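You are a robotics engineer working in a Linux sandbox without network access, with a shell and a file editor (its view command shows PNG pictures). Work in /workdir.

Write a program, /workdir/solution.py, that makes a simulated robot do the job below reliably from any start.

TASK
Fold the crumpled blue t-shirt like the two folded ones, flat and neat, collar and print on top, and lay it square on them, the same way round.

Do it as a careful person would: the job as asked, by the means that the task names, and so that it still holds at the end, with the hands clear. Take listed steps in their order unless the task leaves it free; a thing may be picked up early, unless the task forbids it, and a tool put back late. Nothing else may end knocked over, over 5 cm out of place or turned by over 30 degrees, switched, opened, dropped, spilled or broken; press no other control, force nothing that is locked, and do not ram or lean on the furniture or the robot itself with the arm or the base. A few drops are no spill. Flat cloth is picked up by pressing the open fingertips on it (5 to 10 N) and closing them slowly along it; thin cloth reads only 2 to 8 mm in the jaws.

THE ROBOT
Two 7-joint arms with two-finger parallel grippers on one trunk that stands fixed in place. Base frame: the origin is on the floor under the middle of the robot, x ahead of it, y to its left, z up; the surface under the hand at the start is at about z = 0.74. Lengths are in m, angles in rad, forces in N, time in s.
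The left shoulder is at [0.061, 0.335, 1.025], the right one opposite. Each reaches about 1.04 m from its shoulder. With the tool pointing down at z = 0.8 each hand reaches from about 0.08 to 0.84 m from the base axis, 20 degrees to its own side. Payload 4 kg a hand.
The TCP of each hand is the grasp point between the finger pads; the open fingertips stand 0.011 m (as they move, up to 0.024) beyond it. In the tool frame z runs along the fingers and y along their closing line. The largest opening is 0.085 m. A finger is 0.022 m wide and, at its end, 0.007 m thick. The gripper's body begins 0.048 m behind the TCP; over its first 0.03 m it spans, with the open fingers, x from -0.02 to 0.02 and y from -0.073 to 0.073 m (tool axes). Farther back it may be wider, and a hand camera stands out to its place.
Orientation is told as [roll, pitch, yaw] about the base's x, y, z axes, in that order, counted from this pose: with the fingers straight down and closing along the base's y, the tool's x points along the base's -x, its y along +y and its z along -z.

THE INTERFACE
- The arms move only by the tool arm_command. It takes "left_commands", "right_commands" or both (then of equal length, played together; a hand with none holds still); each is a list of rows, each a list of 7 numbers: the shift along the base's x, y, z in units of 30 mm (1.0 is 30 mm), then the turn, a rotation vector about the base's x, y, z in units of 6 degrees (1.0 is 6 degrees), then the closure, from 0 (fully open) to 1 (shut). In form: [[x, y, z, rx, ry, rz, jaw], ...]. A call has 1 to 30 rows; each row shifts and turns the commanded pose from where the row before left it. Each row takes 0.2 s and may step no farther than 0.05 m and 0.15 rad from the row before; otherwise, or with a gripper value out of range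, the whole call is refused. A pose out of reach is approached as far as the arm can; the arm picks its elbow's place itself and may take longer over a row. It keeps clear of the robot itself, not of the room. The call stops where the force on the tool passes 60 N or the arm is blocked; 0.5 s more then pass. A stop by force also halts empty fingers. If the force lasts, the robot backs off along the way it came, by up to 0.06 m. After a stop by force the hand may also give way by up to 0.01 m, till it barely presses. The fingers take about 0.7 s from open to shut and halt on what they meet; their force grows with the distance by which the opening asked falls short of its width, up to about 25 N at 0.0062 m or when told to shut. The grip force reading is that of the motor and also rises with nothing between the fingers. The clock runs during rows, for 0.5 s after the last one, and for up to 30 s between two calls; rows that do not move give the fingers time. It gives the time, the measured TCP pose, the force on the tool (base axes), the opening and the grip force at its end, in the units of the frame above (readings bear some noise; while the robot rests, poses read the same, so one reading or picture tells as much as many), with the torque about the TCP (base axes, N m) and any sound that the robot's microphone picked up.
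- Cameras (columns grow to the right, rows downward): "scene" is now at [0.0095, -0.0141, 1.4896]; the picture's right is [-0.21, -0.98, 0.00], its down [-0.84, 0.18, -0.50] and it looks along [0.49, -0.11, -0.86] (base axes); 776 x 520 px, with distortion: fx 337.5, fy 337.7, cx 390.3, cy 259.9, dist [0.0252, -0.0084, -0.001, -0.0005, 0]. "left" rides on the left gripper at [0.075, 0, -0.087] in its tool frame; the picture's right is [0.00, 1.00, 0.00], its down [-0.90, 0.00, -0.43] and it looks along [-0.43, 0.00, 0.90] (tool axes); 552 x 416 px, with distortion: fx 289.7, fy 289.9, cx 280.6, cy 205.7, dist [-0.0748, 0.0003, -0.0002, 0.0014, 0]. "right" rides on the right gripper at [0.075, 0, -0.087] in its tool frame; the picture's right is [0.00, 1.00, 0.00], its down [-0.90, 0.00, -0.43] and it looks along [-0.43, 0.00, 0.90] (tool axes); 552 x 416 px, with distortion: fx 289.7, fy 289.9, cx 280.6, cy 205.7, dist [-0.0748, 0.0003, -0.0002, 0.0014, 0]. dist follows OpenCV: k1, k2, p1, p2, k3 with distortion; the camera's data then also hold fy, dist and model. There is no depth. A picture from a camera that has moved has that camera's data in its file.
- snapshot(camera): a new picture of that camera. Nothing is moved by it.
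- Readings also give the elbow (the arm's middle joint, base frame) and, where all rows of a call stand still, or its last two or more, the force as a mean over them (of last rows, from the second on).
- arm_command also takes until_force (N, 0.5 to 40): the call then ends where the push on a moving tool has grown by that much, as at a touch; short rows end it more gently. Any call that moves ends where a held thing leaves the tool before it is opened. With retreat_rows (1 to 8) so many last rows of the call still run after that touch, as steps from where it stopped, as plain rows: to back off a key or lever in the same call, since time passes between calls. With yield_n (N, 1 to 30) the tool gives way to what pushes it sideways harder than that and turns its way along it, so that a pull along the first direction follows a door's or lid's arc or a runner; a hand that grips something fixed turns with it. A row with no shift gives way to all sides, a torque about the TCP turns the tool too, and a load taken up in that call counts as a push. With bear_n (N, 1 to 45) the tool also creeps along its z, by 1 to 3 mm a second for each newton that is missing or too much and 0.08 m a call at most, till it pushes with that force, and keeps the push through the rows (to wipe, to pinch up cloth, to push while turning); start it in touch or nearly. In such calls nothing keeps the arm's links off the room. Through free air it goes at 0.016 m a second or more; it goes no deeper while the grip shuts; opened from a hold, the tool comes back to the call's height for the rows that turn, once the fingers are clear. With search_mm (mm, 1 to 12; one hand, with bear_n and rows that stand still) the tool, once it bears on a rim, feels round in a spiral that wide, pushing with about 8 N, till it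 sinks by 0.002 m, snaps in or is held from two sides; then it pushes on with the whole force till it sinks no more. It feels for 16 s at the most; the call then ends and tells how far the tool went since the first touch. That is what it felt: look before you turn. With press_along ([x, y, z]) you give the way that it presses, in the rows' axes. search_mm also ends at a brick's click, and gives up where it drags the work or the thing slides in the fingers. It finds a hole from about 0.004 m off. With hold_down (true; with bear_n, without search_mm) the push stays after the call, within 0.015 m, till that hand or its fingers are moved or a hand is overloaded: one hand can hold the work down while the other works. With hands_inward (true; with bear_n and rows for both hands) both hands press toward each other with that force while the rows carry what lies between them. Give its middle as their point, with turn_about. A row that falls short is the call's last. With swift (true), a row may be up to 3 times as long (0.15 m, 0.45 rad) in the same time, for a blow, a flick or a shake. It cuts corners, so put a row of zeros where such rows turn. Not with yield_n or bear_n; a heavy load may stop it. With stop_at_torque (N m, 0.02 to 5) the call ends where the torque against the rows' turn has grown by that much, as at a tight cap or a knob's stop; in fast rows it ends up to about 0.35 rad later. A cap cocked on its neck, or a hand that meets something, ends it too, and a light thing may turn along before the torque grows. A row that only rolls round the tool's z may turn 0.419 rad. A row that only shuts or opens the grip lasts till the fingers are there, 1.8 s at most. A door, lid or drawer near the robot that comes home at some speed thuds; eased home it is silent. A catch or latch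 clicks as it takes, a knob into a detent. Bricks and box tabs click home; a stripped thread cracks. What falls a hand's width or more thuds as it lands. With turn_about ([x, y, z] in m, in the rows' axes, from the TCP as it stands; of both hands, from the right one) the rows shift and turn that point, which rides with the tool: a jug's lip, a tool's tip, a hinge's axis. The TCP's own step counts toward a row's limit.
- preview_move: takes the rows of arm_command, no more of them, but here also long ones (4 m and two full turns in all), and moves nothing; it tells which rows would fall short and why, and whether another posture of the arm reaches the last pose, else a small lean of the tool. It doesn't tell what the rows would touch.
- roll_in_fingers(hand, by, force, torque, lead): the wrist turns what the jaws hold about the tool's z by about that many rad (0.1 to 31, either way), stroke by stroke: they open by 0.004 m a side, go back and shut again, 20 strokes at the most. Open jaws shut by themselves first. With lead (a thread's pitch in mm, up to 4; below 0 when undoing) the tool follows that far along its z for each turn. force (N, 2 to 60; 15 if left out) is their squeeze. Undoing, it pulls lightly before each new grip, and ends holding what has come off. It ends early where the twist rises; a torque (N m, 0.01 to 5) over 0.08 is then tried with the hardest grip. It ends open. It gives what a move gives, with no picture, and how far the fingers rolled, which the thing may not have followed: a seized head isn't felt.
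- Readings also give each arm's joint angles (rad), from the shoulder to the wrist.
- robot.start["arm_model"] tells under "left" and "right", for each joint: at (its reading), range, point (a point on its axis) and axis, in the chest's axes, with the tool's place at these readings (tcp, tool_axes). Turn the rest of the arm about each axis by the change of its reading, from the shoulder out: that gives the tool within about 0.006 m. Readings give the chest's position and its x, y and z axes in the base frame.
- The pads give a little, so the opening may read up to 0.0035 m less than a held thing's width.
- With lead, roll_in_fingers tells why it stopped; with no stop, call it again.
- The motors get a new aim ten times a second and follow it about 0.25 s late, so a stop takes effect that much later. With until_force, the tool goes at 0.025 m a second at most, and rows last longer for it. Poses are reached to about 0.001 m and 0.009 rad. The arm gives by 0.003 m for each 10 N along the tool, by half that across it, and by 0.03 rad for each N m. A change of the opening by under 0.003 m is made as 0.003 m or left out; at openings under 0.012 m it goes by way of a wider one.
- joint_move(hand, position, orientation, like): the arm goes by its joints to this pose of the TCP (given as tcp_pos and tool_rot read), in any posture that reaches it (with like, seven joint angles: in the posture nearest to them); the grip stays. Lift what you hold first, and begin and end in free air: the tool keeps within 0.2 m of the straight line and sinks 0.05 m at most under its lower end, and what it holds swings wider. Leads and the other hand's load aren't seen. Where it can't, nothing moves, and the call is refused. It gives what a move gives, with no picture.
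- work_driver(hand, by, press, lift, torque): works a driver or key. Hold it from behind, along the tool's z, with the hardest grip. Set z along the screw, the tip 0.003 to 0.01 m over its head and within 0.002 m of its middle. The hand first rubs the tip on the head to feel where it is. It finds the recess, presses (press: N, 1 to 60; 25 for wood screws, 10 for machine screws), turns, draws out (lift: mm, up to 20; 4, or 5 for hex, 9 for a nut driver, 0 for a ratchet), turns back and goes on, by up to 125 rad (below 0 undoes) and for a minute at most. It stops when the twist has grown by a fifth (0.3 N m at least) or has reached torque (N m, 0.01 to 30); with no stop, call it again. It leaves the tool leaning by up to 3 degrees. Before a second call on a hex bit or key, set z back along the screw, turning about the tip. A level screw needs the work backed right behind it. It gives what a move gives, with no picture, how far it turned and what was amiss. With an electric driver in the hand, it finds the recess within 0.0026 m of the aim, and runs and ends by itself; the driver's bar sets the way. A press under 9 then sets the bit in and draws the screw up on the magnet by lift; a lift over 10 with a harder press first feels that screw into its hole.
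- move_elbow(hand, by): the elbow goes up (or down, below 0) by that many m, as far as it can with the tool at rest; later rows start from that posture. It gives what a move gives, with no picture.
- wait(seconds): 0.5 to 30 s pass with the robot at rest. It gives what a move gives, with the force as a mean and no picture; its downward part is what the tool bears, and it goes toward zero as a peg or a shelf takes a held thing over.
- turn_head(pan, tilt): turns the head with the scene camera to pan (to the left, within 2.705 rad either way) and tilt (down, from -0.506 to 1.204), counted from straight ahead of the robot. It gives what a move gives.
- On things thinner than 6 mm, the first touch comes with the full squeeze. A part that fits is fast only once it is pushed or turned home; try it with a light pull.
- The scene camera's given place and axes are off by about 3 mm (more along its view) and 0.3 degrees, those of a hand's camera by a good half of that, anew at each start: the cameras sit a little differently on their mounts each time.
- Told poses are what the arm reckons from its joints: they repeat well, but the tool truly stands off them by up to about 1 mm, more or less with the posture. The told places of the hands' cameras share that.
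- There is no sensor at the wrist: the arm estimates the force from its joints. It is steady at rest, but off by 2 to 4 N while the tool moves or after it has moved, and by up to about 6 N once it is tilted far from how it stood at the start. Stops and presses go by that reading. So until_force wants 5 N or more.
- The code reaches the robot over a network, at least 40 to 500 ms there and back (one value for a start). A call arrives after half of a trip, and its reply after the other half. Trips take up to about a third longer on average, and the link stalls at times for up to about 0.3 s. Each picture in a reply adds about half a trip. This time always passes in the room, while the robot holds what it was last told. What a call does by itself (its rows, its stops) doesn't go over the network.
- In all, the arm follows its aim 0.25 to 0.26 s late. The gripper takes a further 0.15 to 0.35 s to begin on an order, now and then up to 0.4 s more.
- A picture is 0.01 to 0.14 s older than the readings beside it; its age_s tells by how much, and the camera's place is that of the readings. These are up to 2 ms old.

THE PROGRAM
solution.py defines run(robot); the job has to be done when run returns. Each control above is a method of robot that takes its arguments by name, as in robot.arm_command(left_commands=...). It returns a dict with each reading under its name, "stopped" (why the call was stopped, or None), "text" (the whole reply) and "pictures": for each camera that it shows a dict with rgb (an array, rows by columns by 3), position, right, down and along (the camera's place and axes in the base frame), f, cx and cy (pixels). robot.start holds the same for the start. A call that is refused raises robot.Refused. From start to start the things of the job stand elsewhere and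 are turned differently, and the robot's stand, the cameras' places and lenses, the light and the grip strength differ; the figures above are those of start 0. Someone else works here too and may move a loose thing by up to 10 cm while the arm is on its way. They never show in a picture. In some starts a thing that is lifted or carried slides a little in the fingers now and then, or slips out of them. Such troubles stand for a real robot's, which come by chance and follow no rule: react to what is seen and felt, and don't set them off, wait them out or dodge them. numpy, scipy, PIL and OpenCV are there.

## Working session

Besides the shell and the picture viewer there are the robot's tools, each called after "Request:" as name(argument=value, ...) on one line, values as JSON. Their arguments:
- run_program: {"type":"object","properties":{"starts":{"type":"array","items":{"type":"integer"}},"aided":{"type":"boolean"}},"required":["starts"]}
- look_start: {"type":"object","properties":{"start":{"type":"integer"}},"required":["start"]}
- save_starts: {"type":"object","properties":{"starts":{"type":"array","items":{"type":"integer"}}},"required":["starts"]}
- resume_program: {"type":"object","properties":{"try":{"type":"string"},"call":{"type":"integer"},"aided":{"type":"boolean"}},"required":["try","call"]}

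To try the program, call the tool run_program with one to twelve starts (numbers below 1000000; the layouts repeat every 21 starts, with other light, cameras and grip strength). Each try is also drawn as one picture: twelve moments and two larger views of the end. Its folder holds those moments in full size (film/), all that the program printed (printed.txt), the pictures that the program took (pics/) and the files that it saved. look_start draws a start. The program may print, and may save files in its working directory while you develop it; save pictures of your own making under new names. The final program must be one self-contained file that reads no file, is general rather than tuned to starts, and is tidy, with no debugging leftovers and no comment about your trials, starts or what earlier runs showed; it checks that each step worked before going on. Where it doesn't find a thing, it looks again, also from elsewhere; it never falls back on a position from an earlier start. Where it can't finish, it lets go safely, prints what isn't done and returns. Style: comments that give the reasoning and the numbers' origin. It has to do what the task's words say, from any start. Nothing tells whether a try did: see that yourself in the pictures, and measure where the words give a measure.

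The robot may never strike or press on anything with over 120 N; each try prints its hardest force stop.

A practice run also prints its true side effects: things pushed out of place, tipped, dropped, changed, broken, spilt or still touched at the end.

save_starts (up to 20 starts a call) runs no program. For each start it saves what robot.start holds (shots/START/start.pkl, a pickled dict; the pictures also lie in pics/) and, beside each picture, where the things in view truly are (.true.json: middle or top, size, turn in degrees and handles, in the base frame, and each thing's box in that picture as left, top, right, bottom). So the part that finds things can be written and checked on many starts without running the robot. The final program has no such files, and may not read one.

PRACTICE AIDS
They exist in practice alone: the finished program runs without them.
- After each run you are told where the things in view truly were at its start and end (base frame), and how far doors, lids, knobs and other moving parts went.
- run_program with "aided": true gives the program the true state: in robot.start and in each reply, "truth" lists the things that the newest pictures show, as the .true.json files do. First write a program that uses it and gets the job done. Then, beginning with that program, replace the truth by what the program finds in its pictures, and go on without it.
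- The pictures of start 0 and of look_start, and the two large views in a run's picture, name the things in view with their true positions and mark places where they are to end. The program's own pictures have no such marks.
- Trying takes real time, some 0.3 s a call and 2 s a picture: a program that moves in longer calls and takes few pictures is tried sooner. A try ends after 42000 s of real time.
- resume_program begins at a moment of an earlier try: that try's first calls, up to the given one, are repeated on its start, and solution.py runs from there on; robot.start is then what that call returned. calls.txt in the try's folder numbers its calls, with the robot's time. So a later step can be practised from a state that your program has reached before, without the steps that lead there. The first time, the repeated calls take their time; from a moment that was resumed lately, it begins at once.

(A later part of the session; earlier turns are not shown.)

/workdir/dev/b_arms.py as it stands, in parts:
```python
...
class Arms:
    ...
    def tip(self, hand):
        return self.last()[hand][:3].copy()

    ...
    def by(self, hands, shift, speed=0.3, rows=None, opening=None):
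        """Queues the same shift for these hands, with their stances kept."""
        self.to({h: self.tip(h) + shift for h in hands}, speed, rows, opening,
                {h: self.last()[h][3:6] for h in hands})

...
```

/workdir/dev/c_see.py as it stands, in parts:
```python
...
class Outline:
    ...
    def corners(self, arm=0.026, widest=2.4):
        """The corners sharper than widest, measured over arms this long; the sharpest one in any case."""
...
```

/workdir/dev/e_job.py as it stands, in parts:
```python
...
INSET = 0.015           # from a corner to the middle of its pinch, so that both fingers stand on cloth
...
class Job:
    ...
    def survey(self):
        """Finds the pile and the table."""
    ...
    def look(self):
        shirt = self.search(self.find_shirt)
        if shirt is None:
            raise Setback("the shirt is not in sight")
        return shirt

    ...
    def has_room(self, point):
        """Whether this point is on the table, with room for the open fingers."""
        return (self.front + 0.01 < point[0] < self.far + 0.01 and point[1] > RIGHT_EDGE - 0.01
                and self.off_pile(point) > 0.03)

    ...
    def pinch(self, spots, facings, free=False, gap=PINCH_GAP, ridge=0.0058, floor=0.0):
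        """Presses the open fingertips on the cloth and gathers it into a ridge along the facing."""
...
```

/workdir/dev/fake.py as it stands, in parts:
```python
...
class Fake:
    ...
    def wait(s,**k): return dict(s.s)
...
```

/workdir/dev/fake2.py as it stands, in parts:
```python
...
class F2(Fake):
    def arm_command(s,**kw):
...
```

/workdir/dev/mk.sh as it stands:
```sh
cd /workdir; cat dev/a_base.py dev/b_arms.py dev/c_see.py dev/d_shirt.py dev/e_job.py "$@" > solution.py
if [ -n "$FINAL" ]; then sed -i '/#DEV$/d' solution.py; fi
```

```bash
cd /workdir; cat dev/c_see.py dev/d_shirt.py
```

```text
# ---------------------------------------------------------------- seeing

# Pictures are resampled into a view from above. A cell is about a pixel of the scene camera.
CELL, FAR_X, LEFT_Y = 0.002, 1.25, 0.52
GRID = np.stack(np.meshgrid(np.arange(FAR_X, 0.10, -CELL), np.arange(LEFT_Y, -0.56, -CELL), indexing="ij"), -1)


def project(picture, points):
    """Pixel columns and rows of points in the base frame, with OpenCV's lens distortion."""
    ray = points - np.asarray(picture["position"])
    depth = np.maximum(ray @ np.asarray(picture["along"]), 1e-3)
    x, y = ray @ np.asarray(picture["right"]) / depth, ray @ np.asarray(picture["down"]) / depth
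    k1, k2, p1, p2, k3 = picture["dist"]
    r2 = x * x + y * y
    gain = 1 + r2 * (k1 + r2 * (k2 + r2 * k3))
    column = (x * gain + 2 * p1 * x * y + p2 * (r2 + 2 * x * x)) * picture["f"] + picture["cx"]
    row = (y * gain + p1 * (r2 + 2 * y * y) + 2 * p2 * x * y) * picture["fy"] + picture["cy"]
    return np.where(r2 < 3, column, -1e4), np.where(r2 < 3, row, -1e4)


def top_view(picture, height):
    """The picture as seen from above, true to scale for what lies at this height over the table."""
    column, row = project(picture, np.dstack([GRID, np.full(GRID.shape[:2], TABLE + height)]))
    return cv2.remap(picture["rgb"], column.astype("f4"), row.astype("f4"), cv2.INTER_LINEAR)


def seen_on_table(picture, point):
    """Where a point in the air appears in a top view of the table."""
    eye = np.asarray(picture["position"])
    return (eye + (point - eye) * (eye[2] - TABLE) / (eye[2] - point[2]))[:2]


def morph(mask, operation, radius):
    size = 2 * int(round(radius / CELL)) + 1
    disc = cv2.getStructuringElement(cv2.MORPH_ELLIPSE, (size, size))
    return cv2.morphologyEx(mask.astype("u1"), operation, disc) > 0


def region(polygon):
    """The mask of a polygon on the table."""
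    cells = np.round(([LEFT_Y, FAR_X] - polygon[:, ::-1]) / CELL).astype("i4")
    return cv2.fillPoly(np.zeros(GRID.shape[:2], "u1"), [cells], 1) > 0


class View:
    """Masks of the cloth and of its print in a top view."""

    def __init__(self, picture, height):
        rgb = top_view(picture, height)
        self.rgb = rgb  #DEV
        smooth = cv2.GaussianBlur(rgb.astype("f4"), (0, 0), 0.7) + 3
        # Blue over red cancels light and shade; taking off the table's value cancels the colour cast.
        blueness = np.log(smooth[..., 2] / smooth[..., 0])
        near_cloth = morph(blueness > 0.5, cv2.MORPH_DILATE, 0.04) & ~morph(blueness > 0.2, cv2.MORPH_DILATE, 0.01)
        near_cloth &= rgb.any(-1)
        if near_cloth.any():
            blueness -= np.median(blueness[near_cloth])
        # The cloth is about 1.2 bluer than the table; a pixel half on each reads 0.45.
        self.blue = morph((blueness > 0.45) & (smooth[..., 2] > 1.08 * smooth[..., 1]), cv2.MORPH_OPEN, CELL)
        # The yellow text belongs to the cloth, but not the wooden bench past the table's right edge.
        self.yellow = morph(self.blue, cv2.MORPH_DILATE, 0.02) & (blueness < -0.25) & (GRID[..., 1] > -0.47)
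        within = morph(self.blue, cv2.MORPH_CLOSE, 0.04)
        whitish = morph(within & (blueness > 0.15), cv2.MORPH_OPEN, 2 * CELL)
        lettered = within & morph(self.yellow, cv2.MORPH_DILATE, 0.01)
        cloth = morph(self.blue | self.yellow | lettered | whitish, cv2.MORPH_CLOSE, 2 * CELL)
        self.cloth = ndi.binary_fill_holes(cloth)
        # The print is white and yellow: three times as red as the cloth around it, and more.
        self.light = smooth[..., 0] / cv2.medianBlur(np.clip(smooth[..., 0], 1, 255).astype("u1"), 31)
        self.ink = morph(self.cloth, cv2.MORPH_ERODE, 0.008) & (self.light > 2)


def pieces(mask, least):
    """The connected parts of a mask with at least this area, the largest first."""
    labels, _ = ndi.label(mask)
    sizes = np.bincount(labels.ravel())[1:] * CELL ** 2
    return [labels == i + 1 for i in np.argsort(-sizes) if sizes[i] >= least]


Corner = collections.namedtuple("Corner", "point inward angle index")


class Outline:
    """The outline of a mask, counter-clockwise, with its corners."""

    def __init__(self, mask):
        self.mask, self.points = mask, GRID[mask]
        self.centre, self.area = self.points.mean(0), mask.sum() * CELL ** 2
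        contours = cv2.findContours(mask.astype("u1"), cv2.RETR_EXTERNAL, cv2.CHAIN_APPROX_NONE)[0]
        column, row = max(contours, key=len)[:, 0].T
        edge = ndi.gaussian_filter1d(GRID[row, column], 1.0, axis=0, mode="wrap")
        if cv2.contourArea(edge.astype("f4"), True) < 0:
            edge = edge[::-1]
        self.edge = resample(np.vstack([edge, edge[:1]]), CELL)
        self.tree = cKDTree(self.edge)

    def corners(self, arm=0.026, widest=2.4):
        """The corners sharper than widest, measured over arms this long; the sharpest one in any case."""
        k = int(arm / CELL)
        back, ahead = (np.roll(self.edge, shift, 0) - self.edge for shift in (k, -k))
        angle = (heading(back.T) - heading(ahead.T)) % (2 * np.pi)
        sharpest = (angle <= ndi.minimum_filter1d(angle, 2 * k - 1, mode="wrap")) & (angle <= max(widest, angle.min()))
        return [Corner(self.edge[i], toward(heading(ahead[i]) + angle[i] / 2), angle[i], i)
                for i in np.nonzero(sharpest)[0]]

    def gap(self, points):
        return self.tree.query(points)[0]

    def fit(self, frame, model):
        """The frame, shifted and turned till the model's points lie on the outline.

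        Points far from it count less and less, so that a corner that is folded over does no harm.
        """
        for limit in np.linspace(0.04, 0.008, 25):
            points = frame.world(model)
            gap, index = self.tree.query(points)
            weight = 1 / (1 + (gap / limit) ** 2)[:, None] ** 2
            start, end = ((weight * p).sum(0) / weight.sum() for p in (points, self.edge[index]))
            spread = (weight * (points - start)).T @ (self.edge[index] - end)
            turn = np.arctan2(spread[0, 1] - spread[1, 0], np.trace(spread))
            frame = Frame(Frame(end, turn).world(frame.origin - start), frame.angle + turn)
        return frame


def front_edge(picture, before):
    """The table's front edge: the first long step from bright to dark, coming from x = before."""
    grey = np.log(cv2.GaussianBlur(top_view(picture, 0).astype("f4").mean(2), (0, 0), 1) + 8)
    step = np.median((grey[:-4] - grey[4:])[:, np.abs(GRID[0, :, 1]) < 0.3], axis=1)
    x = GRID[2:-2, 0, 0]
    found = np.nonzero((x < before) & (step > 0.15))[0]
    return x[found[0] + np.argmax(step[found[0]:found[0] + 4])] if len(found) else None


# ---------------------------------------------------------------- the shirt and the pile

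# The flat shirt's outline, measured in top views: u from the hem to the collar, v from its middle line.
HEM, ARMPIT, CUFF, SLEEVE, SHOULDER, NECK, COLLAR, NAPE = np.array(
    [(0, 0.15), (0.24, 0.157), (0.232, 0.195), (0.312, 0.246), (0.382, 0.133), (0.416, 0.066), (0.43, 0.053),
     (0.416, 0)])
HALF_OUTLINE = np.array([(0, 0), HEM, ARMPIT, CUFF, SLEEVE, SHOULDER, NECK, COLLAR, NAPE])
OUTLINE = np.vstack([resample(HALF_OUTLINE, 0.006), resample(HALF_OUTLINE[::-1] * [1, -1], 0.006)])
# Its print and the shirts of the pile, measured likewise. The print is a wheel over a line of text.
WHEEL_RADIUS, WHEEL_U, TEXT_BELOW_WHEEL, TEXT_SIZE = 0.041, 0.283, 0.065, (0.024, 0.132)
FOLDED, WHEEL_BELOW_MIDDLE, PILE_HEIGHT = np.array([0.229, 0.189]), 0.034, 0.041
# The folds that give this size. The side folds take 0.005 m more than half the width for their bend.
CREASE_U, FOLD_V = COLLAR[0] - FOLDED[0], FOLDED[1] / 2 + 0.005
# A side fold is pinched just inside the crease and just inside the shoulder, where the hem lies under it.
FOLD_ENDS = (0.014, 0.176)


def misfit(measures):
    """Sum of squared deviations, from rows of (value seen, value when all is well, tolerable deviation)."""
    seen, usual, spread = np.array(measures).T
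    return np.sum(((seen - usual) / spread) ** 2)


def reach(points, axis, sign, at):
    """How far these points go along +-u or +-v, within 0.015 m of a value of the other coordinate."""
    return np.max(sign * points[np.abs(points[:, 1 - axis] - at) < 0.015, axis], initial=-1)


def find_wheel(view, within):
    """The hub of the print's wheel within this mask, or None: a light ring with dark cloth beside it."""
    light = (np.clip(view.light - 1, 0, 2) / 2 + ~view.blue) * view.cloth
    size = int(0.06 / CELL)
    off_rim = np.abs(CELL * np.hypot(*np.mgrid[-size:size + 1, -size:size + 1]) - WHEEL_RADIUS)
    rim, beside = off_rim < 0.003, np.abs(off_rim - 0.009) < 0.002
    score = cv2.filter2D(light.astype("f4"), -1, (rim / rim.sum() - beside / beside.sum()).astype("f4"))
    score *= within
    peak = (score > 0.9 * score.max()) & (dist(GRID, GRID.reshape(-1, 2)[score.argmax()]) < 0.01)
    return GRID[peak].mean(0) if score.max() > 0.35 else None      # a flat rim scores over 1, a rumpled one 0.5


def find_print(view, within):
    """The frame of a print whose wheel lies in this mask: from its hub toward the collar; or None."""
    wheel = find_wheel(view, within)
    if wheel is None:
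        return None
    radius = dist(GRID, wheel)
    letters = GRID[(view.yellow | view.ink) & (radius > WHEEL_RADIUS + 0.011) & (radius < 0.11)]
    if len(letters) < 60:       # the whole line covers about 400 cells
        return None

    def on_line(angle):
        u, v = (2 * (Frame(wheel, angle).local(letters) + [TEXT_BELOW_WHEEL, 0]) / TEXT_SIZE).T
        return np.sum(np.exp(-u ** 2 - v ** 8))

    return Frame(wheel, max(heading(wheel - letters.mean(0)) + np.arange(-0.4, 0.4, 0.005), key=on_line))


def find_pile(picture, within=True):
    """The frame of the pile, from its middle toward its collar, or None."""
    view = View(picture, PILE_HEIGHT)
    for _ in range(2):      # the loose shirt may show its wheel too, but not in a clean rectangle
        badge = find_print(view, within)
        if badge is None:
            return None
        pile = Frame(badge.world((WHEEL_BELOW_MIDDLE, 0)), badge.angle)
        top, near, around = (region(pile.world(rectangle(FOLDED + extra))) for extra in (-0.03, 0.08, 0.12))
        if view.cloth[top].mean() > 0.7 and view.cloth[around & ~near].mean() < 0.25:
            return pile
        within = within & (dist(GRID, badge.origin) > WHEEL_RADIUS)
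    return None


def find_sides(outline, in_reach, leeway):
    """The sides of the shirt that lie free, each as its misfit, its hem corner and its sleeve tip.

    From the hem the outline runs straight to the notch of the armpit and then round the cuff.
    The lengths are those of the flat outline, less a tenth for cloth that lies loosely.
    """
    def depth(part, way):
        return way * (part - part[0]) @ leftward(unit(part[-1] - part[0]))

    if outline.area < 0.075:    # less than half of the flat shirt's 0.14 m2 is still a heap
        return []
    sides = []
    for (hem, sleeve), way in itertools.product(itertools.permutations(outline.corners(widest=2.5), 2), (1, -1)):
        steps = way * (sleeve.index - hem.index) % len(outline.edge)
        if not (0.28 < steps * CELL < 0.46 and in_reach(sorted((hem.point, sleeve.point), key=lambda p: -p[1]))):
            continue
        path = outline.edge[(hem.index + way * np.arange(steps + 1)) % len(outline.edge)]
        notch = int(np.clip(np.argmax(depth(path, way)), 5, steps - 5))
        error = misfit([(dist(hem.point, sleeve.point), 0.30, 0.025),
                        (notch * CELL, 0.22, 0.025),                                # the side seam
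                        (np.abs(depth(path[:notch], way)).max(), 0.004, 0.008),     # its bow
                        (depth(path, way)[notch], 0.06, 0.015),                     # depth of the armpit
                        ((steps - notch) * CELL, 0.128, 0.02),                      # round the cuff
                        (-depth(path[notch:], way).min(), 0.018, 0.01),             # the cuff's corner
                        (hem.angle, 1.9, 0.25),
                        (sleeve.angle, 1.9, 0.25)])
        if error < leeway:
            sides.append((error, hem, sleeve))
    return sides


def find_waist(view, outline, leeway):
    """For a shirt that lies open and print up: the left and right end of its middle fold. Else None.

    Ridges shift the cloth about, so each side is fitted by itself, from its sleeve to its hem.
    """
    badge = find_print(view, outline.mask)
    # With the collar toward the robot the arms would have to cross.
    if badge is None or outline.area < 0.11 or abs(badge.angle) > 1.9:
        return None
    start = outline.fit(Frame(badge.world((-WHEEL_U, 0)), badge.angle), OUTLINE)
    ends, gaps = [], []
    for side in (1, -1):
        model = OUTLINE[(side * OUTLINE[:, 1] > 0.1) & (OUTLINE[:, 0] > 0.06)]
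        frame = outline.fit(start, model)
        seam = outline.edge[outline.tree.query(frame.world((CREASE_U, side * ARMPIT[1])))[1]]
        ends.append(seam - side * 0.014 * frame.axes[1])     # a finger's half width and 3 mm inside it
        gaps.append(np.median(outline.gap(frame.world(model))))
    line = Frame(np.mean(ends, 0), heading(ends[0] - ends[1]) - np.pi / 2)
    wheel = line.local(badge.origin)
    measures = [(dist(*ends), 0.282, 0.02), (outline.area, 0.134, 0.007),
                (gaps[0], 0.002, 0.003), (gaps[1], 0.002, 0.003),
                (wheel[0], WHEEL_U - CREASE_U - 0.003, 0.006), (wheel[1], 0, 0.018),
                (wrap(line.angle - badge.angle), 0, 0.1)]
    print("waist", np.array(ends).tolist(), round(np.degrees(line.angle), 1), "seen", np.array(measures)[:, 0], "error", round(misfit(measures), 1))  #DEV
    return ends if misfit(measures) < leeway else None


def find_half(view, outline, leeway):
    """For a shirt whose lower half is folded under: the near and far end of its right fold. Else None."""
    wheel = find_wheel(view, outline.mask)
    if wheel is None or not 0.06 < outline.area < 0.1:
        return None
    # The crease is the straight edge that passes nearest to the wheel.
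    angle = min(np.arange(0, 2 * np.pi, 0.02), key=lambda a: np.max((wheel - outline.edge) @ toward(a)))
    frame, stations = Frame(wheel, angle), np.linspace(-FOLD_V, FOLD_V, 9)
    slope, below = np.polyfit(stations, [reach(frame.local(outline.points), 0, -1, v) for v in stations], 1)
    frame = Frame(frame.world((-below, 0)), angle + np.arctan(slope))
    cloth, corners = frame.local(outline.points), frame.local([c.point for c in outline.corners(0.016, 2.75)])
    left, right = (corners[np.argmin(dist(corners, (FOLDED[0], v)))] for v in (COLLAR[1], -COLLAR[1]))
    collar, crease = (left + right) / 2, [-reach(cloth, 0, -1, v) for v in stations]
    measures = [(below, WHEEL_U - CREASE_U, 0.01), (np.ptp(crease), 0.003, 0.005),
                (collar[0], FOLDED[0], 0.008), (collar[1], 0, 0.012),
                (left[0] - right[0], 0, 0.012), (left[1] - right[1], 0.096, 0.012),
                (reach(cloth, 1, 1, 0.015), ARMPIT[1], 0.015), (reach(cloth, 1, -1, 0.015), ARMPIT[1], 0.015)]
    print("half", frame.origin, round(np.degrees(frame.angle), 1), "seen", np.array(measures)[:, 0], "error", round(misfit(measures), 1), "area", round(outline.area, 4))  #DEV
    if misfit(measures) > leeway:
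        return None
    # If the cloth is sheared, the fold follows the collar most of the way, to keep that in the middle.
    return list(frame.world([(crease[0] + FOLD_ENDS[0], -FOLD_V), (FOLD_ENDS[1], 0.8 * collar[1] - FOLD_V)]))


def neatness(picture, pile):
    """By how much the shirt on the pile keeps within the task's measures, seen from straight above.

    These are 0.025 m for its size and its edges, and 0.015 m for what sticks out; the collar stands
    0.01 m out of the shoulder line by the shirt's own cut. An edge that falls short blends with
    the pile under it, so the wheel too has to be within 0.025 m of where the pile has it.
    """
    view = View(picture, PILE_HEIGHT + 0.02)
    near = dist(GRID, pile.origin) < 0.25
    parts, wheel = pieces(view.cloth & near, 0.02), find_wheel(view, near)
    if not parts or wheel is None:
        return -np.inf
    cloth = pile.local(GRID[parts[0]])
    margins = [0.025 - np.abs(np.ptp(cloth, axis=0) - FOLDED).max(),
               0.025 - np.abs(pile.local(wheel) + [WHEEL_BELOW_MIDDLE, 0]).max()]
    for axis, sign in itertools.product((0, 1), (-1, 1)):
        edge = np.median([reach(cloth, axis, sign, at) for at in np.linspace(-0.07, 0.07, 8)])
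        farthest = np.max(sign * cloth[:, axis])
        allowed = 0.025 if (axis, sign) == (0, 1) else 0.015
        margins += [0.025 - abs(farthest - FOLDED[axis] / 2), allowed - (farthest - edge)]
    print("packet u", cloth[:, 0].min().round(3), cloth[:, 0].max().round(3), "v", cloth[:, 1].min().round(3), cloth[:, 1].max().round(3), "wheel", pile.local(wheel) + [WHEEL_BELOW_MIDDLE, 0], "margins", (np.array(margins) * 1000).round().astype(int))  #DEV
    return min(margins)
```

```bash
cd /workdir; cat dev/z_debug.py; ls runs | tail -20; grep -n -B12 -A25 "Refused" runs/028_start21001/printed.txt | cut -c1-220
```

```text
import os, sys, time
class Spy:
    def __init__(s, robot):
        s.r = robot; s.start = robot.start; s.Refused = robot.Refused; s.n = 0; s.t0 = time.time()
    def __getattr__(s, name):
        f = getattr(s.r, name)
        def call(**kw):
            fr = sys._getframe(1); names = []
            while fr and len(names) < 4: names.append(fr.f_code.co_name); fr = fr.f_back
            r = f(**kw); s.n += 1; s.last = r
            rows = max([len(kw.get(h + '_commands', [])) for h in HANDS])
            print(f"#{s.n} [{time.time()-s.t0:.0f}s t={r.get('time_s')}] {name} {'<'.join(n for n in names if n not in ('run','<module>'))} {rows or ''} {r.get('stopped') or ''}")
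            if name in ('arm_command', 'joint_move', 'wait'):
                for h in HANDS:
                    if name == 'arm_command' and h + '_commands' not in kw: continue
                    R = Rotation.from_euler('xyz', r[h + '_tool_rot']) * TOOL_DOWN; x, y, z = R.as_matrix().T
                    print('    ', h[0], (r[h + '_tcp_pos'] + TIP * z).round(4), f'face {np.arctan2(y[0], -y[1]):.2f} z {z[0]:.2f},{z[1]:.2f}', 'F', r[h + '_wrist_force'], 'o', r[h + '_opening'], r[h + '_grasp_force'], 'elb', np.round(r[h + '_elbow'], 2))
                for l in r['text'].split('\n'):
                    if 'reach' in l or 'sound' in l or 'left the' in l or 'short' in l: print('     !!', l[:300])
            if name == 'snapshot':
                for t in r.get('truth', []) or []:
                    if t.get('name') == 'blue t-shirt': print('     T', t.get('own_corners'), t.get('neck'), t.get('lies_open'), t.get('top_z'), 'box', t.get('corners'))
                    elif 'folded' in t.get('name', ''): print('     T pile', t.get('centre'), t.get('yaw'))
            return r
        return call
try: START = int(os.getcwd().split('start')[-1].split('_')[0])
except Exception: START = 0
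_run = run
def run(robot):
    np.set_printoptions(suppress=True, precision=3, linewidth=200)
    try: _run(Spy(robot))
    finally: print('\n'.join([' ' * 150] * 40))
026_start12
026_start16
026_start18
026_start8
027_start124
027_start21
027_start24
027_start26
027_start34
027_start44
027_start69
027_start93
028_start1055
028_start210007
028_start21001
028_start2113
028_start420010
028_start4218
028_start63004
028_start840011
94-#31 [2643s t=107.7] arm_command call<park<halve 1 
95-     l [0.66  0.122 1.039] face 0.00 z 0.34,0.01 F [0.8, 0.8, 0.0] o 0.0301 0.0 elb [0.27 0.26 1.39]
96-     r [ 0.66 -0.4   1.02] face -0.00 z 0.34,-0.01 F [1.9, 0.4, -0.1] o 0.0304 0.1 elb [ 0.25 -0.34  1.4 ]
97-#32 [2648s t=109.2] joint_move call<swing_to<park<halve  
98-     l [0.66  0.122 1.039] face 0.00 z 0.34,0.01 F [1.3, 0.5, 0.0] o 0.0301 0.0 elb [0.27 0.26 1.39]
99-     r [ 0.66  -0.399  1.02 ] face -0.00 z 0.34,0.00 F [-0.2, -0.1, -0.3] o 0.0304 0.0 elb [ 0.24 -0.36  1.4 ]
100-#33 [2651s t=None] snapshot snapshot<work  
101-     T [[0.658, -0.036, 0.742], [0.489, -0.258, 0.751], [0.435, -0.258, 0.741], [0.618, 0.02, 0.745]] [0.611, -0.186, 0.742] 0.5 0.772 box [[0.658, 0.016, 0.755], [0.601, 0.079, 0.745], [0.342, -0.179, 0.763], [0.434
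102-     T pile [0.529, 0.222, 0.771] -100.0
103-     T pile [0.525, 0.21, 0.75] -103.0
104-pile now (array([0.532, 0.223]), np.float64(-10.553800678156819))
105-half [ 0.432 -0.044] -36.6 seen [ 0.087  0.005  0.234 -0.003 -0.004  0.09   0.152  0.16 ] error 1.4 area 0.075
106:Refused: the controller broke the call off; the robot may have moved
107-Setback: a move was cut short
108-#34 [3400s t=126.7] arm_command call<park<clear 23 stopped in row 11 (right hand): the force on the tool passed its limit at 60 N (the readings are from after the stop); the commanded pose is now the measured one
109-     l [ 0.33  -0.216  0.747] face -0.65 z -0.06,-0.16 F [-0.2, 2.1, 6.9] o 0.0032 36.4 elb [0.29 0.08 1.27]
110-     r [ 0.454 -0.302  0.75 ] face -0.64 z -0.37,0.12 F [0.2, -1.3, 5.5] o 0.0063 19.1 elb [ 0.38 -0.32  1.3 ]
111-#35 [3468s t=128.4] arm_command call<park<clear 2 
112-     l [ 0.329 -0.215  0.844] face -0.65 z -0.06,-0.16 F [0.4, 0.3, -0.6] o 0.0403 0.0 elb [0.27 0.11 1.31]
113-     r [ 0.453 -0.302  0.848] face -0.64 z -0.38,0.12 F [1.0, -0.8, -0.8] o 0.0403 0.0 elb [ 0.33 -0.32  1.35]
114-#36 [3482s t=130.5] joint_move call<swing_to<park<clear  
115-     l [0.66  0.121 1.04 ] face -0.00 z 0.34,-0.01 F [0.4, 0.7, -0.9] o 0.0403 0.1 elb [0.26 0.25 1.39]
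116-     r [ 0.453 -0.301  0.848] face -0.64 z -0.38,0.12 F [1.1, -0.8, -1.2] o 0.0403 0.0 elb [ 0.33 -0.32  1.35]
117-#37 [3491s t=133.4] joint_move call<swing_to<park<clear  
118-     l [0.66  0.12  1.039] face 0.00 z 0.34,0.00 F [1.2, 0.3, -0.4] o 0.0403 0.0 elb [0.26 0.25 1.38]
119-     r [ 0.661 -0.399  1.02 ] face -0.00 z 0.34,-0.00 F [0.4, -0.1, -1.7] o 0.0403 0.1 elb [ 0.24 -0.36  1.4 ]
120-#38 [3493s t=None] snapshot snapshot<work  
121-     T [[0.572, -0.18, 0.742], [0.454, -0.314, 0.75], [0.396, -0.34, 0.744], [0.567, -0.082, 0.747]] [0.507, -0.326, 0.742] 0.4 0.794 box [[0.578, -0.17, 0.742], [0.493, -0.06, 0.747], [0.298, -0.26, 0.742], [0.419, 
122-     T pile [0.529, 0.222, 0.771] -100.0
123-     T pile [0.525, 0.21, 0.75] -103.0
124-pile now (array([0.532, 0.223]), np.float64(-10.589118209246863))
125-#39 [3777s t=142.9] arm_command call<play<pinch 12 
126-     r [ 0.533 -0.289  0.742] face -0.00 z 0.00,0.01 F [-0.1, 2.3, 7.1] o 0.0024 37.1 elb [ 0.35 -0.31  1.33]
127-#40 [3932s t=148.1] arm_command call<play<take_ends 17 
128-     r [ 0.481 -0.409  0.9  ] face 0.00 z -0.00,0.00 F [-0.7, -0.1, -0.4] o 0.0024 36.8 elb [ 0.23 -0.36  1.41]
129-#41 [3945s t=None] snapshot snapshot<search<look<take_ends  
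130-     T [[0.465, -0.051, 0.752], [0.431, -0.034, 0.742], [0.522, -0.24, 0.741], [0.526, -0.309, 0.757]] [0.481, -0.414, 0.87] 0.33 0.917 box [[0.482, -0.424, 0.816], [0.494, -0.065, 0.753], [0.413, -0.027, 0.75], [0.4
131-     T pile [0.529, 0.222, 0.771] -100.0
```

```bash
cd /workdir; cat > dev/t40.py <<'E'
import re,glob
out=[]
for f in sorted(glob.glob('runs/02[5-8]_*/printed.txt')):
    prev=0; pt=0; ref=False
    for l in open(f):
        if l.startswith('Refused'): ref=True
        m=re.match(r'#(\d+) \[(\d+)s t=([\d.]+|None)\] (\S+) (\S+) ?(\d*)',l)
        if m:
            t=int(m.group(2)); ts=float(m.group(3)) if m.group(3)!='None' else pt
            out.append((t-prev, round(ts-pt,1), f.split('/')[1], m.group(5), m.group(6), ref)); prev=t; pt=ts; ref=False
out.sort(reverse=True)
for o in out[:40]: print(o)
E
python3 dev/t40.py; grep -l "broke the call" runs/*/printed.txt; grep -n -i -B3 -A3 "broke" runs/028_start21001/calls.txt | cut -c1-250; nproc
```

```text
(859, 17.3, '028_start63004', 'call<park<clear', '22', True)
(749, 17.5, '028_start21001', 'call<park<clear', '23', True)
(545, 6.6, '028_start210007', 'call<play<lay_by_side', '26', False)
(539, 13.8, '028_start1055', 'call<play<pinch', '13', False)
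(528, 9.8, '028_start21001', 'call<play<pinch', '12', False)
(514, 9.3, '028_start2113', 'call<play<pinch', '12', False)
(504, 11.9, '028_start4218', 'call<play<pinch', '8', False)
(471, 7.4, '028_start840011', 'call<play<lay_by_side', '26', False)
(470, 7.9, '028_start21001', 'call<play<fold_onto_pile', '28', False)
(456, 6.9, '028_start1055', 'call<play<lay_by_side', '25', False)
(450, 13.9, '028_start420010', 'call<play<pinch', '13', False)
(449, 10.1, '028_start63004', 'call<play<pinch', '13', False)
(436, 9.9, '028_start4218', 'call<play<pinch', '13', False)
(430, 10.0, '028_start840011', 'call<play<pinch', '14', False)
(428, 11.0, '028_start420010', 'call<play<pinch', '13', False)
(421, 6.9, '028_start63004', 'call<play<lay_by_side', '27', False)
(407, 9.9, '028_start63004', 'call<play<pinch', '12', False)
(388, 9.7, '028_start4218', 'call<play<pinch', '13', False)
(388, 9.3, '028_start4218', 'call<play<pinch', '12', False)
(380, 9.8, '028_start840011', 'call<play<pinch', '12', False)
(379, 7.1, '028_start420010', 'call<play<lay_by_side', '26', False)
(378, 10.3, '028_start840011', 'call<play<pinch', '13', False)
(373, 9.1, '028_start1055', 'call<play<pinch', '12', False)
(370, 13.7, '027_start34', 'call<play<pinch', '13', False)
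(366, 10.0, '028_start1055', 'call<play<pinch', '13', False)
(365, 5.6, '028_start4218', 'call<play<fold_onto_pile', '24', False)
(364, 7.0, '028_start63004', 'call<play<halve', '23', False)
(363, 6.9, '028_start2113', 'call<play<halve', '23', False)
(363, 6.5, '028_start840011', 'call<play<halve', '23', False)
(358, 12.7, '028_start63004', 'call<play<pinch', '9', False)
(348, 10.2, '028_start21001', 'call<play<pinch', '13', False)
(345, 8.0, '028_start210007', 'call<play<fold_onto_pile', '30', False)
(340, 7.0, '028_start2113', 'call<play<lay_by_side', '26', False)
(331, 6.4, '028_start21001', 'call<play<halve', '23', False)
(327, 6.9, '028_start21001', 'call<play<lay_by_side', '25', False)
(321, 7.0, '028_start21001', 'call<play<lay_by_side', '25', False)
(320, 7.7, '028_start840011', 'call<play<pinch', '8', False)
(320, 6.5, '027_start93', 'call<play<lay_by_side', '26', False)
(318, 13.8, '025_start17', 'call<play<pinch', '13', False)
(315, 7.7, '028_start21001', 'call<play<pinch', '8', False)
runs/005_start6/printed.txt
runs/005_start9/printed.txt
runs/028_start21001/printed.txt
runs/028_start63004/printed.txt
2
```

```bash
cd /workdir; grep -B4 -A4 "broke the call" runs/005_start6/printed.txt runs/005_start9/printed.txt | cut -c1-200 | head -50; sed -n 30,42p runs/028_start21001/calls.txt | cut -c1-200; uptime; ls runs/028_start21001
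```

```text
runs/005_start6/printed.txt-    return self._answer()
runs/005_start6/printed.txt-           ~~~~~~~~~~~~^^
runs/005_start6/printed.txt-    raise Refused(got["refused"])
runs/005_start6/printed.txt:Refused: the controller broke the call off; the robot may have moved
--
runs/005_start9/printed.txt-    return self._answer()
runs/005_start9/printed.txt-           ~~~~~~~~~~~~^^
runs/005_start9/printed.txt-    raise Refused(got["refused"])
runs/005_start9/printed.txt:Refused: the controller broke the call off; the robot may have moved
30 105.8 s arm_command
31 107.7 s arm_command
32 109.2 s joint_move
33 109.4 s snapshot
34 126.7 s arm_command
35 128.4 s arm_command
36 130.5 s joint_move
37 133.4 s joint_move
38 133.7 s snapshot
39 142.9 s arm_command
40 148.1 s arm_command
41 148.3 s snapshot
42 157.2 s arm_command
 02:28:30 up 1 day,  3:29,  0 users,  load average: 0.11, 0.06, 0.02
calls.txt
film
film.png
pics
printed.txt
solution.py
```

```bash
cd /workdir; cat runs/005_start6/printed.txt | cut -c1-200 | tail -32; cat runs/005_start6/calls.txt | tail -5; cat runs/005_start9/calls.txt | tail -5
```

```text
     r [ 0.4612 -0.4084  0.9013] err [1. 2. 1.] F [-1.1, 0.9, 1.2] o 0.0021 7.7 elb [ 0.2  -0.4   1.41] q [-0.4  0.4 -0.3  1.8  0.1  1.  -0.1]
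     T [[0.436, -0.02, 0.753], [0.42, -0.116, 0.742], [0.464, -0.392, 0.741], [0.445, -0.147, 0.785]] [0.442, -0.37, 0.877] 0.27 0.907
chord 0.41540221871085004
#8 [1232s t=44.4] go diag rows=16 
     l [0.6794 0.0344 0.8006] err [-1. -1.  1.] F [-0.9, 0.1, -0.9] o 0.0039 12.4 elb [0.41 0.19 1.21] q [ 0.4  1.1 -0.2  0.7  0.2  1.3 -0.1]
     r [ 0.6813 -0.433   0.7999] err [ 1.  2. -0.] F [0.2, 1.3, 0.3] o 0.0023 8.4 elb [ 0.39 -0.43  1.26] q [-0.3  1.  -0.2  1.   0.2  1.1 -0.1]
     T [[0.666, 0.041, 0.811], [0.461, -0.096, 0.747], [0.509, -0.395, 0.752], [0.514, -0.195, 0.741]] [0.667, -0.405, 0.756] 0.55 0.815
#9 snap scene 1245s
#10 [1381s t=47.5] go let go rows=6 
     l [0.6794 0.0347 0.8003] err [-1. -0.  0.] F [-0.9, 0.8, -0.8] o 0.0039 11.7 elb [0.41 0.19 1.21] q [ 0.4  1.1 -0.2  0.7  0.2  1.3 -0.1]
     r [ 0.6598 -0.4545  0.8787] err [-0.  1. -1.] F [-1.0, 0.4, 1.9] o 0.0467 0.0 elb [ 0.36 -0.44  1.3 ] q [-0.3  0.9 -0.3  1.   0.2  1.3 -0.1]
     T [[0.666, 0.042, 0.81], [0.459, -0.091, 0.747], [0.514, -0.389, 0.752], [0.514, -0.189, 0.741]] [0.672, -0.393, 0.742] 0.6 0.815
Traceback (most recent call last):
  File "solution.py", line 158, in run
    b.pinch({'right':(B+0.018*unit(cen-B),None)})
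    ~~~~~~~^^^^^^^^^^^^^^^^^^^^^^^^^^^^^^^^^^^^^^
  File "solution.py", line 110, in pinch
    s.go(**ways,n=[0,1,1,1]+[1]*rows+[1,1],speed=speed,tag='pinch')
    ~~~~^^^^^^^^^^^^^^^^^^^^^^^^^^^^^^^^^^^^^^^^^^^^^^^^^^^^^^^^^^^
  File "solution.py", line 93, in go
    s.last=s.r.arm_command(**{h+'_commands':r[a:a+30] for h,r in rows.items()},**kw); s.n+=1
           ~~~~~~~~~~~~~~~^^^^^^^^^^^^^^^^^^^^^^^^^^^^^^^^^^^^^^^^^^^^^^^^^^^^^^^^^^
Refused: the controller broke the call off; the robot may have moved
6 31.4 s snapshot
7 40.3 s arm_command
8 44.4 s arm_command
9 44.6 s snapshot
10 47.5 s arm_command
6 30.4 s snapshot
7 39.5 s arm_command
8 43.3 s arm_command
9 43.4 s snapshot
10 46.0 s arm_command
```

```bash
cd /workdir; cat > dev/y_long.py <<'E'


def run(robot):
    import time
    job = Job(robot); job.survey(); arms = job.arms
    shirt = job.look(); tip = min(shirt.corners(widest=3), key=lambda c: c.angle + 5 * (not job.has_room(c.point)))
    job.pinch({"right": tip.point + INSET * tip.inward}, {"right": 0.0}, free=True)
    arms.by(["right"], [0, 0, 0.1]); arms.run()
    rows = [[0, 0, 0.5, 0, 0, 0, 1], [0, 0, 0, 0, 0, 0, 0.93], [0, 0, 0, 0, 0, 0, 1]] * 10
    for k in range(2):
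        t0 = time.time()
        try:
            robot.arm_command(right_commands=rows); print("long call ran", time.time() - t0)
            rows = [[0, 0, -r[2]] + r[3:] for r in rows]
        except robot.Refused as e:
            print("long call refused after", time.time() - t0, e)
            robot.wait(seconds=0.5); robot.wait(seconds=0.5)
            robot.arm_command(right_commands=[[0, 0, 0, 0, 0, 0, 1]])
            robot.arm_command(right_commands=[[0, 1, 0, 0, 0, 0, 1]])
            break
E
sh dev/mk.sh dev/y_long.py dev/z_debug.py
```

```text
(no output)
```

Request:
run_program(starts=[0,1,10,11], aided=true)

```text
start 0: the program ran to its end; ended at 68 s after 15 calls; force stops 0; side effects: none; picture: runs/029_start0/film.png
truly, at the start (base frame, m): blue t-shirt middle [0.405, -0.12, 0.765], its own corners (two of the hem, then the upper outer ends) [[0.338, -0.109, 0.742], [0.399, -0.144, 0.767], [0.397, -0.037, 0.741], [0.37, -0.192, 0.741]], the middle of its top edge [0.487, -0.061, 0.741], 21% lying open; folded blue t-shirt middle [0.44, 0.208, 0.771], turned -90.0 degrees; folded blue t-shirt middle [0.439, 0.199, 0.75], turned -92.0 degrees
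truly, at the end (base frame, m): blue t-shirt middle [0.406, -0.119, 0.764], its own corners (two of the hem, then the upper outer ends) [[0.338, -0.109, 0.742], [0.4, -0.144, 0.767], [0.396, -0.036, 0.741], [0.37, -0.192, 0.741]], the middle of its top edge [0.49, -0.056, 0.742], 21% lying open; folded blue t-shirt middle [0.44, 0.208, 0.771], turned -90.0 degrees; folded blue t-shirt middle [0.439, 0.199, 0.75], turned -92.0 degrees

start 1: the program ran to its end; ended at 66 s after 17 calls; force stops 0; side effects: none; picture: runs/029_start1/film.png
truly, at the start (base frame, m): blue t-shirt middle [0.452, -0.089, 0.765], its own corners (two of the hem, then the upper outer ends) [[0.386, -0.1, 0.742], [0.454, -0.114, 0.767], [0.418, -0.012, 0.741], [0.442, -0.168, 0.741]], the middle of its top edge [0.512, -0.007, 0.741], 21% lying open; folded blue t-shirt middle [0.529, 0.222, 0.771], turned -100.0 degrees; folded blue t-shirt middle [0.525, 0.21, 0.75], turned -103.0 degrees
truly, at the end (base frame, m): blue t-shirt middle [0.463, -0.08, 0.761], its own corners (two of the hem, then the upper outer ends) [[0.387, -0.098, 0.742], [0.46, -0.108, 0.765], [0.417, -0.007, 0.741], [0.448, -0.163, 0.741]], the middle of its top edge [0.565, 0.004, 0.742], 25% lying open; folded blue t-shirt middle [0.529, 0.222, 0.771], turned -100.0 degrees; folded blue t-shirt middle [0.525, 0.21, 0.75], turned -103.0 degrees

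start 10: the program ran to its end; ended at 62 s after 15 calls; force stops 0; side effects: none; picture: runs/029_start10/film.png
truly, at the start (base frame, m): blue t-shirt middle [0.421, -0.102, 0.765], its own corners (two of the hem, then the upper outer ends) [[0.354, -0.093, 0.742], [0.416, -0.127, 0.767], [0.411, -0.019, 0.741], [0.388, -0.175, 0.741]], the middle of its top edge [0.502, -0.041, 0.741], 21% lying open; folded blue t-shirt middle [0.514, 0.225, 0.771], turned -59.0 degrees; folded blue t-shirt middle [0.516, 0.214, 0.75], turned -62.0 degrees
truly, at the end (base frame, m): blue t-shirt middle [0.429, -0.096, 0.761], its own corners (two of the hem, then the upper outer ends) [[0.354, -0.093, 0.742], [0.418, -0.124, 0.766], [0.409, -0.011, 0.741], [0.391, -0.174, 0.741]], the middle of its top edge [0.534, -0.031, 0.744], 24% lying open; folded blue t-shirt middle [0.514, 0.225, 0.771], turned -59.0 degrees; folded blue t-shirt middle [0.516, 0.214, 0.75], turned -62.0 degrees

start 11: the program ran to its end; ended at 68 s after 19 calls; force stops 0; side effects: none; picture: runs/029_start11/film.png
truly, at the start (base frame, m): blue t-shirt middle [0.453, -0.076, 0.765], its own corners (two of the hem, then the upper outer ends) [[0.386, -0.065, 0.742], [0.447, -0.1, 0.767], [0.445, 0.007, 0.741], [0.418, -0.148, 0.741]], the middle of its top edge [0.535, -0.017, 0.741], 21% lying open; folded blue t-shirt middle [0.471, 0.179, 0.771], turned -83.0 degrees; folded blue t-shirt middle [0.473, 0.174, 0.75], turned -86.0 degrees
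truly, at the end (base frame, m): blue t-shirt middle [0.463, -0.073, 0.761], its own corners (two of the hem, then the upper outer ends) [[0.386, -0.065, 0.742], [0.451, -0.099, 0.765], [0.445, 0.011, 0.741], [0.422, -0.147, 0.741]], the middle of its top edge [0.593, -0.031, 0.741], 24% lying open; folded blue t-shirt middle [0.471, 0.179, 0.771], turned -83.0 degrees; folded blue t-shirt middle [0.473, 0.174, 0.75], turned -86.0 degrees
```

```bash
cd /workdir; for s in 0 1 10 11; do echo == $s; grep -v '^ *$' runs/029_start$s/printed.txt | tail -16 | cut -c1-200; done
```

```text
== 0
pile [0.435 0.211] -0.023077873107681165 front 0.18599999999999905 close (array([0.444, 0.21 ]), np.float64(0.1964999636911852))
#11 [59s t=None] snapshot snapshot<search<look  
     T [[0.338, -0.109, 0.742], [0.399, -0.144, 0.767], [0.397, -0.037, 0.741], [0.37, -0.192, 0.741]] [0.487, -0.061, 0.741] 0.21 0.813 box [[0.524, -0.055, 0.745], [0.408, 0.009, 0.761], [0.322, -0.
     T pile [0.44, 0.208, 0.771] -90.0
     T pile [0.439, 0.199, 0.75] -92.0
#12 [345s t=40.7] arm_command call<play<pinch 13 
     r [ 0.511 -0.057  0.743] face 0.03 z 0.00,0.00 F [1.7, -0.8, 10.1] o 0.0066 3.9 elb [ 0.33 -0.18  1.31]
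#13 [365s t=42.0] arm_command call 2 stopped in row 2 (right hand): the held thing left the tool; the commanded pose is now the measured one
     r [ 0.51  -0.057  0.838] face 0.03 z 0.00,0.00 F [0.6, 1.4, 0.0] o 0.0 16.1 elb [ 0.29 -0.2   1.35]
     !! stopped in row 2 (right hand): the held thing left the tool; the commanded pose is now the measured one
#14 [391s t=55.4] arm_command _run_code 30 
     r [ 0.51  -0.057  0.988] face 0.03 z 0.00,0.00 F [2.9, 0.7, 0.4] o 0.0 19.6 elb [ 0.25 -0.23  1.38]
long call ran 25.960904121398926
#15 [410s t=68.2] arm_command _run_code 30 
     r [ 0.51  -0.057  0.838] face 0.03 z 0.00,0.00 F [1.5, 1.7, 1.8] o 0.0 20.2 elb [ 0.29 -0.2   1.35]
long call ran 18.82530117034912
== 1
     T pile [0.529, 0.222, 0.771] -100.0
     T pile [0.525, 0.21, 0.75] -103.0
#12 [64s t=29.8] arm_command call<play<pinch 5 
     r [0.533 0.006 0.799] face 0.05 z 0.00,-0.01 F [1.4, 0.2, 3.0] o 0.0403 0.0 elb [ 0.32 -0.15  1.3 ]
#13 [90s t=32.4] arm_command call<play<pinch 2 
     r [0.532 0.005 0.751] face 0.05 z 0.00,-0.00 F [0.2, 2.0, 1.5] o 0.0403 0.1 elb [ 0.34 -0.14  1.28]
#14 [273s t=39.9] arm_command call<play<pinch 8 
     r [0.534 0.006 0.744] face 0.04 z 0.01,0.00 F [-0.3, 2.2, 7.7] o 0.0023 43.5 elb [ 0.34 -0.14  1.28]
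#15 [295s t=41.0] arm_command call 2 
     r [0.532 0.004 0.839] face 0.04 z 0.00,-0.00 F [0.0, 1.1, 0.8] o 0.0023 43.7 elb [ 0.31 -0.16  1.32]
#16 [339s t=53.2] arm_command _run_code 30 
     r [0.532 0.005 0.99 ] face 0.05 z 0.00,0.00 F [-0.3, 1.0, 1.0] o 0.0 35.6 elb [ 0.28 -0.18  1.35]
long call ran 43.48339486122131
#17 [362s t=65.9] arm_command _run_code 30 
     r [0.533 0.005 0.839] face 0.05 z 0.00,0.00 F [1.4, 0.1, 1.9] o 0.0 35.4 elb [ 0.31 -0.16  1.32]
long call ran 23.37528705596924
== 10
     r [ 0.66 -0.4   1.02] face -0.00 z 0.34,-0.00 F [0.2, 1.2, -0.1] o 0.0853 0.0 elb [ 0.24 -0.36  1.4 ]
pile [0.514 0.227] 29.496057235275405 front 0.18999999999999906 close (array([0.518, 0.231]), np.float64(31.012776464516566))
#11 [57s t=None] snapshot snapshot<search<look  
     T [[0.354, -0.093, 0.742], [0.416, -0.127, 0.767], [0.411, -0.019, 0.741], [0.388, -0.175, 0.741]] [0.502, -0.041, 0.741] 0.21 0.813 box [[0.538, -0.034, 0.745], [0.386, 0.014, 0.744], [0.343, -0
     T pile [0.514, 0.225, 0.771] -59.0
     T pile [0.516, 0.214, 0.75] -62.0
#12 [241s t=35.5] arm_command call<play<pinch 13 
     r [ 0.524 -0.032  0.743] face 0.06 z 0.01,-0.00 F [-0.3, 2.1, 8.5] o 0.0023 25.5 elb [ 0.34 -0.17  1.29]
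#13 [266s t=36.7] arm_command call 2 
     r [ 0.523 -0.033  0.84 ] face 0.06 z 0.00,-0.00 F [-3.2, 1.1, -1.0] o 0.0023 25.5 elb [ 0.3  -0.19  1.34]
#14 [314s t=48.9] arm_command _run_code 30 
     r [ 0.523 -0.033  0.989] face 0.06 z 0.00,-0.00 F [-1.0, 1.1, -0.2] o 0.0 21.5 elb [ 0.27 -0.21  1.37]
long call ran 48.556100606918335
#15 [338s t=61.5] arm_command _run_code 30 
     r [ 0.524 -0.034  0.839] face 0.06 z -0.00,0.00 F [-0.9, 1.1, 0.8] o 0.0 21.2 elb [ 0.31 -0.19  1.34]
long call ran 23.60719919204712
== 11
     T pile [0.471, 0.179, 0.771] -83.0
     T pile [0.473, 0.174, 0.75] -86.0
#14 [70s t=32.0] arm_command call<play<pinch 4 
     r [ 0.561 -0.014  0.801] face 0.05 z 0.01,-0.00 F [-0.8, 0.9, -0.9] o 0.04 0.1 elb [ 0.34 -0.17  1.3 ]
#15 [102s t=35.4] arm_command call<play<pinch 2 
     r [ 0.559 -0.012  0.751] face 0.05 z 0.01,-0.00 F [0.9, -0.4, 0.1] o 0.04 0.1 elb [ 0.35 -0.16  1.27]
#16 [279s t=42.9] arm_command call<play<pinch 8 
     r [ 0.56  -0.011  0.743] face 0.05 z 0.00,0.00 F [0.3, -0.9, 5.3] o 0.0024 34.7 elb [ 0.36 -0.16  1.27]
#17 [299s t=43.9] arm_command call 2 
     r [ 0.559 -0.012  0.838] face 0.05 z 0.00,0.00 F [0.7, 0.2, 0.2] o 0.0024 35.1 elb [ 0.33 -0.17  1.31]
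#18 [341s t=55.8] arm_command _run_code 30 
     r [ 0.559 -0.012  0.989] face 0.05 z 0.00,-0.00 F [-0.2, 0.4, -0.7] o 0.0 27.9 elb [ 0.3  -0.19  1.34]
long call ran 42.6486701965332
#19 [368s t=68.3] arm_command _run_code 30 
     r [ 0.559 -0.012  0.838] face 0.05 z -0.00,-0.00 F [-0.4, 0.2, -0.5] o 0.0 27.9 elb [ 0.33 -0.17  1.31]
long call ran 26.53457283973694
```

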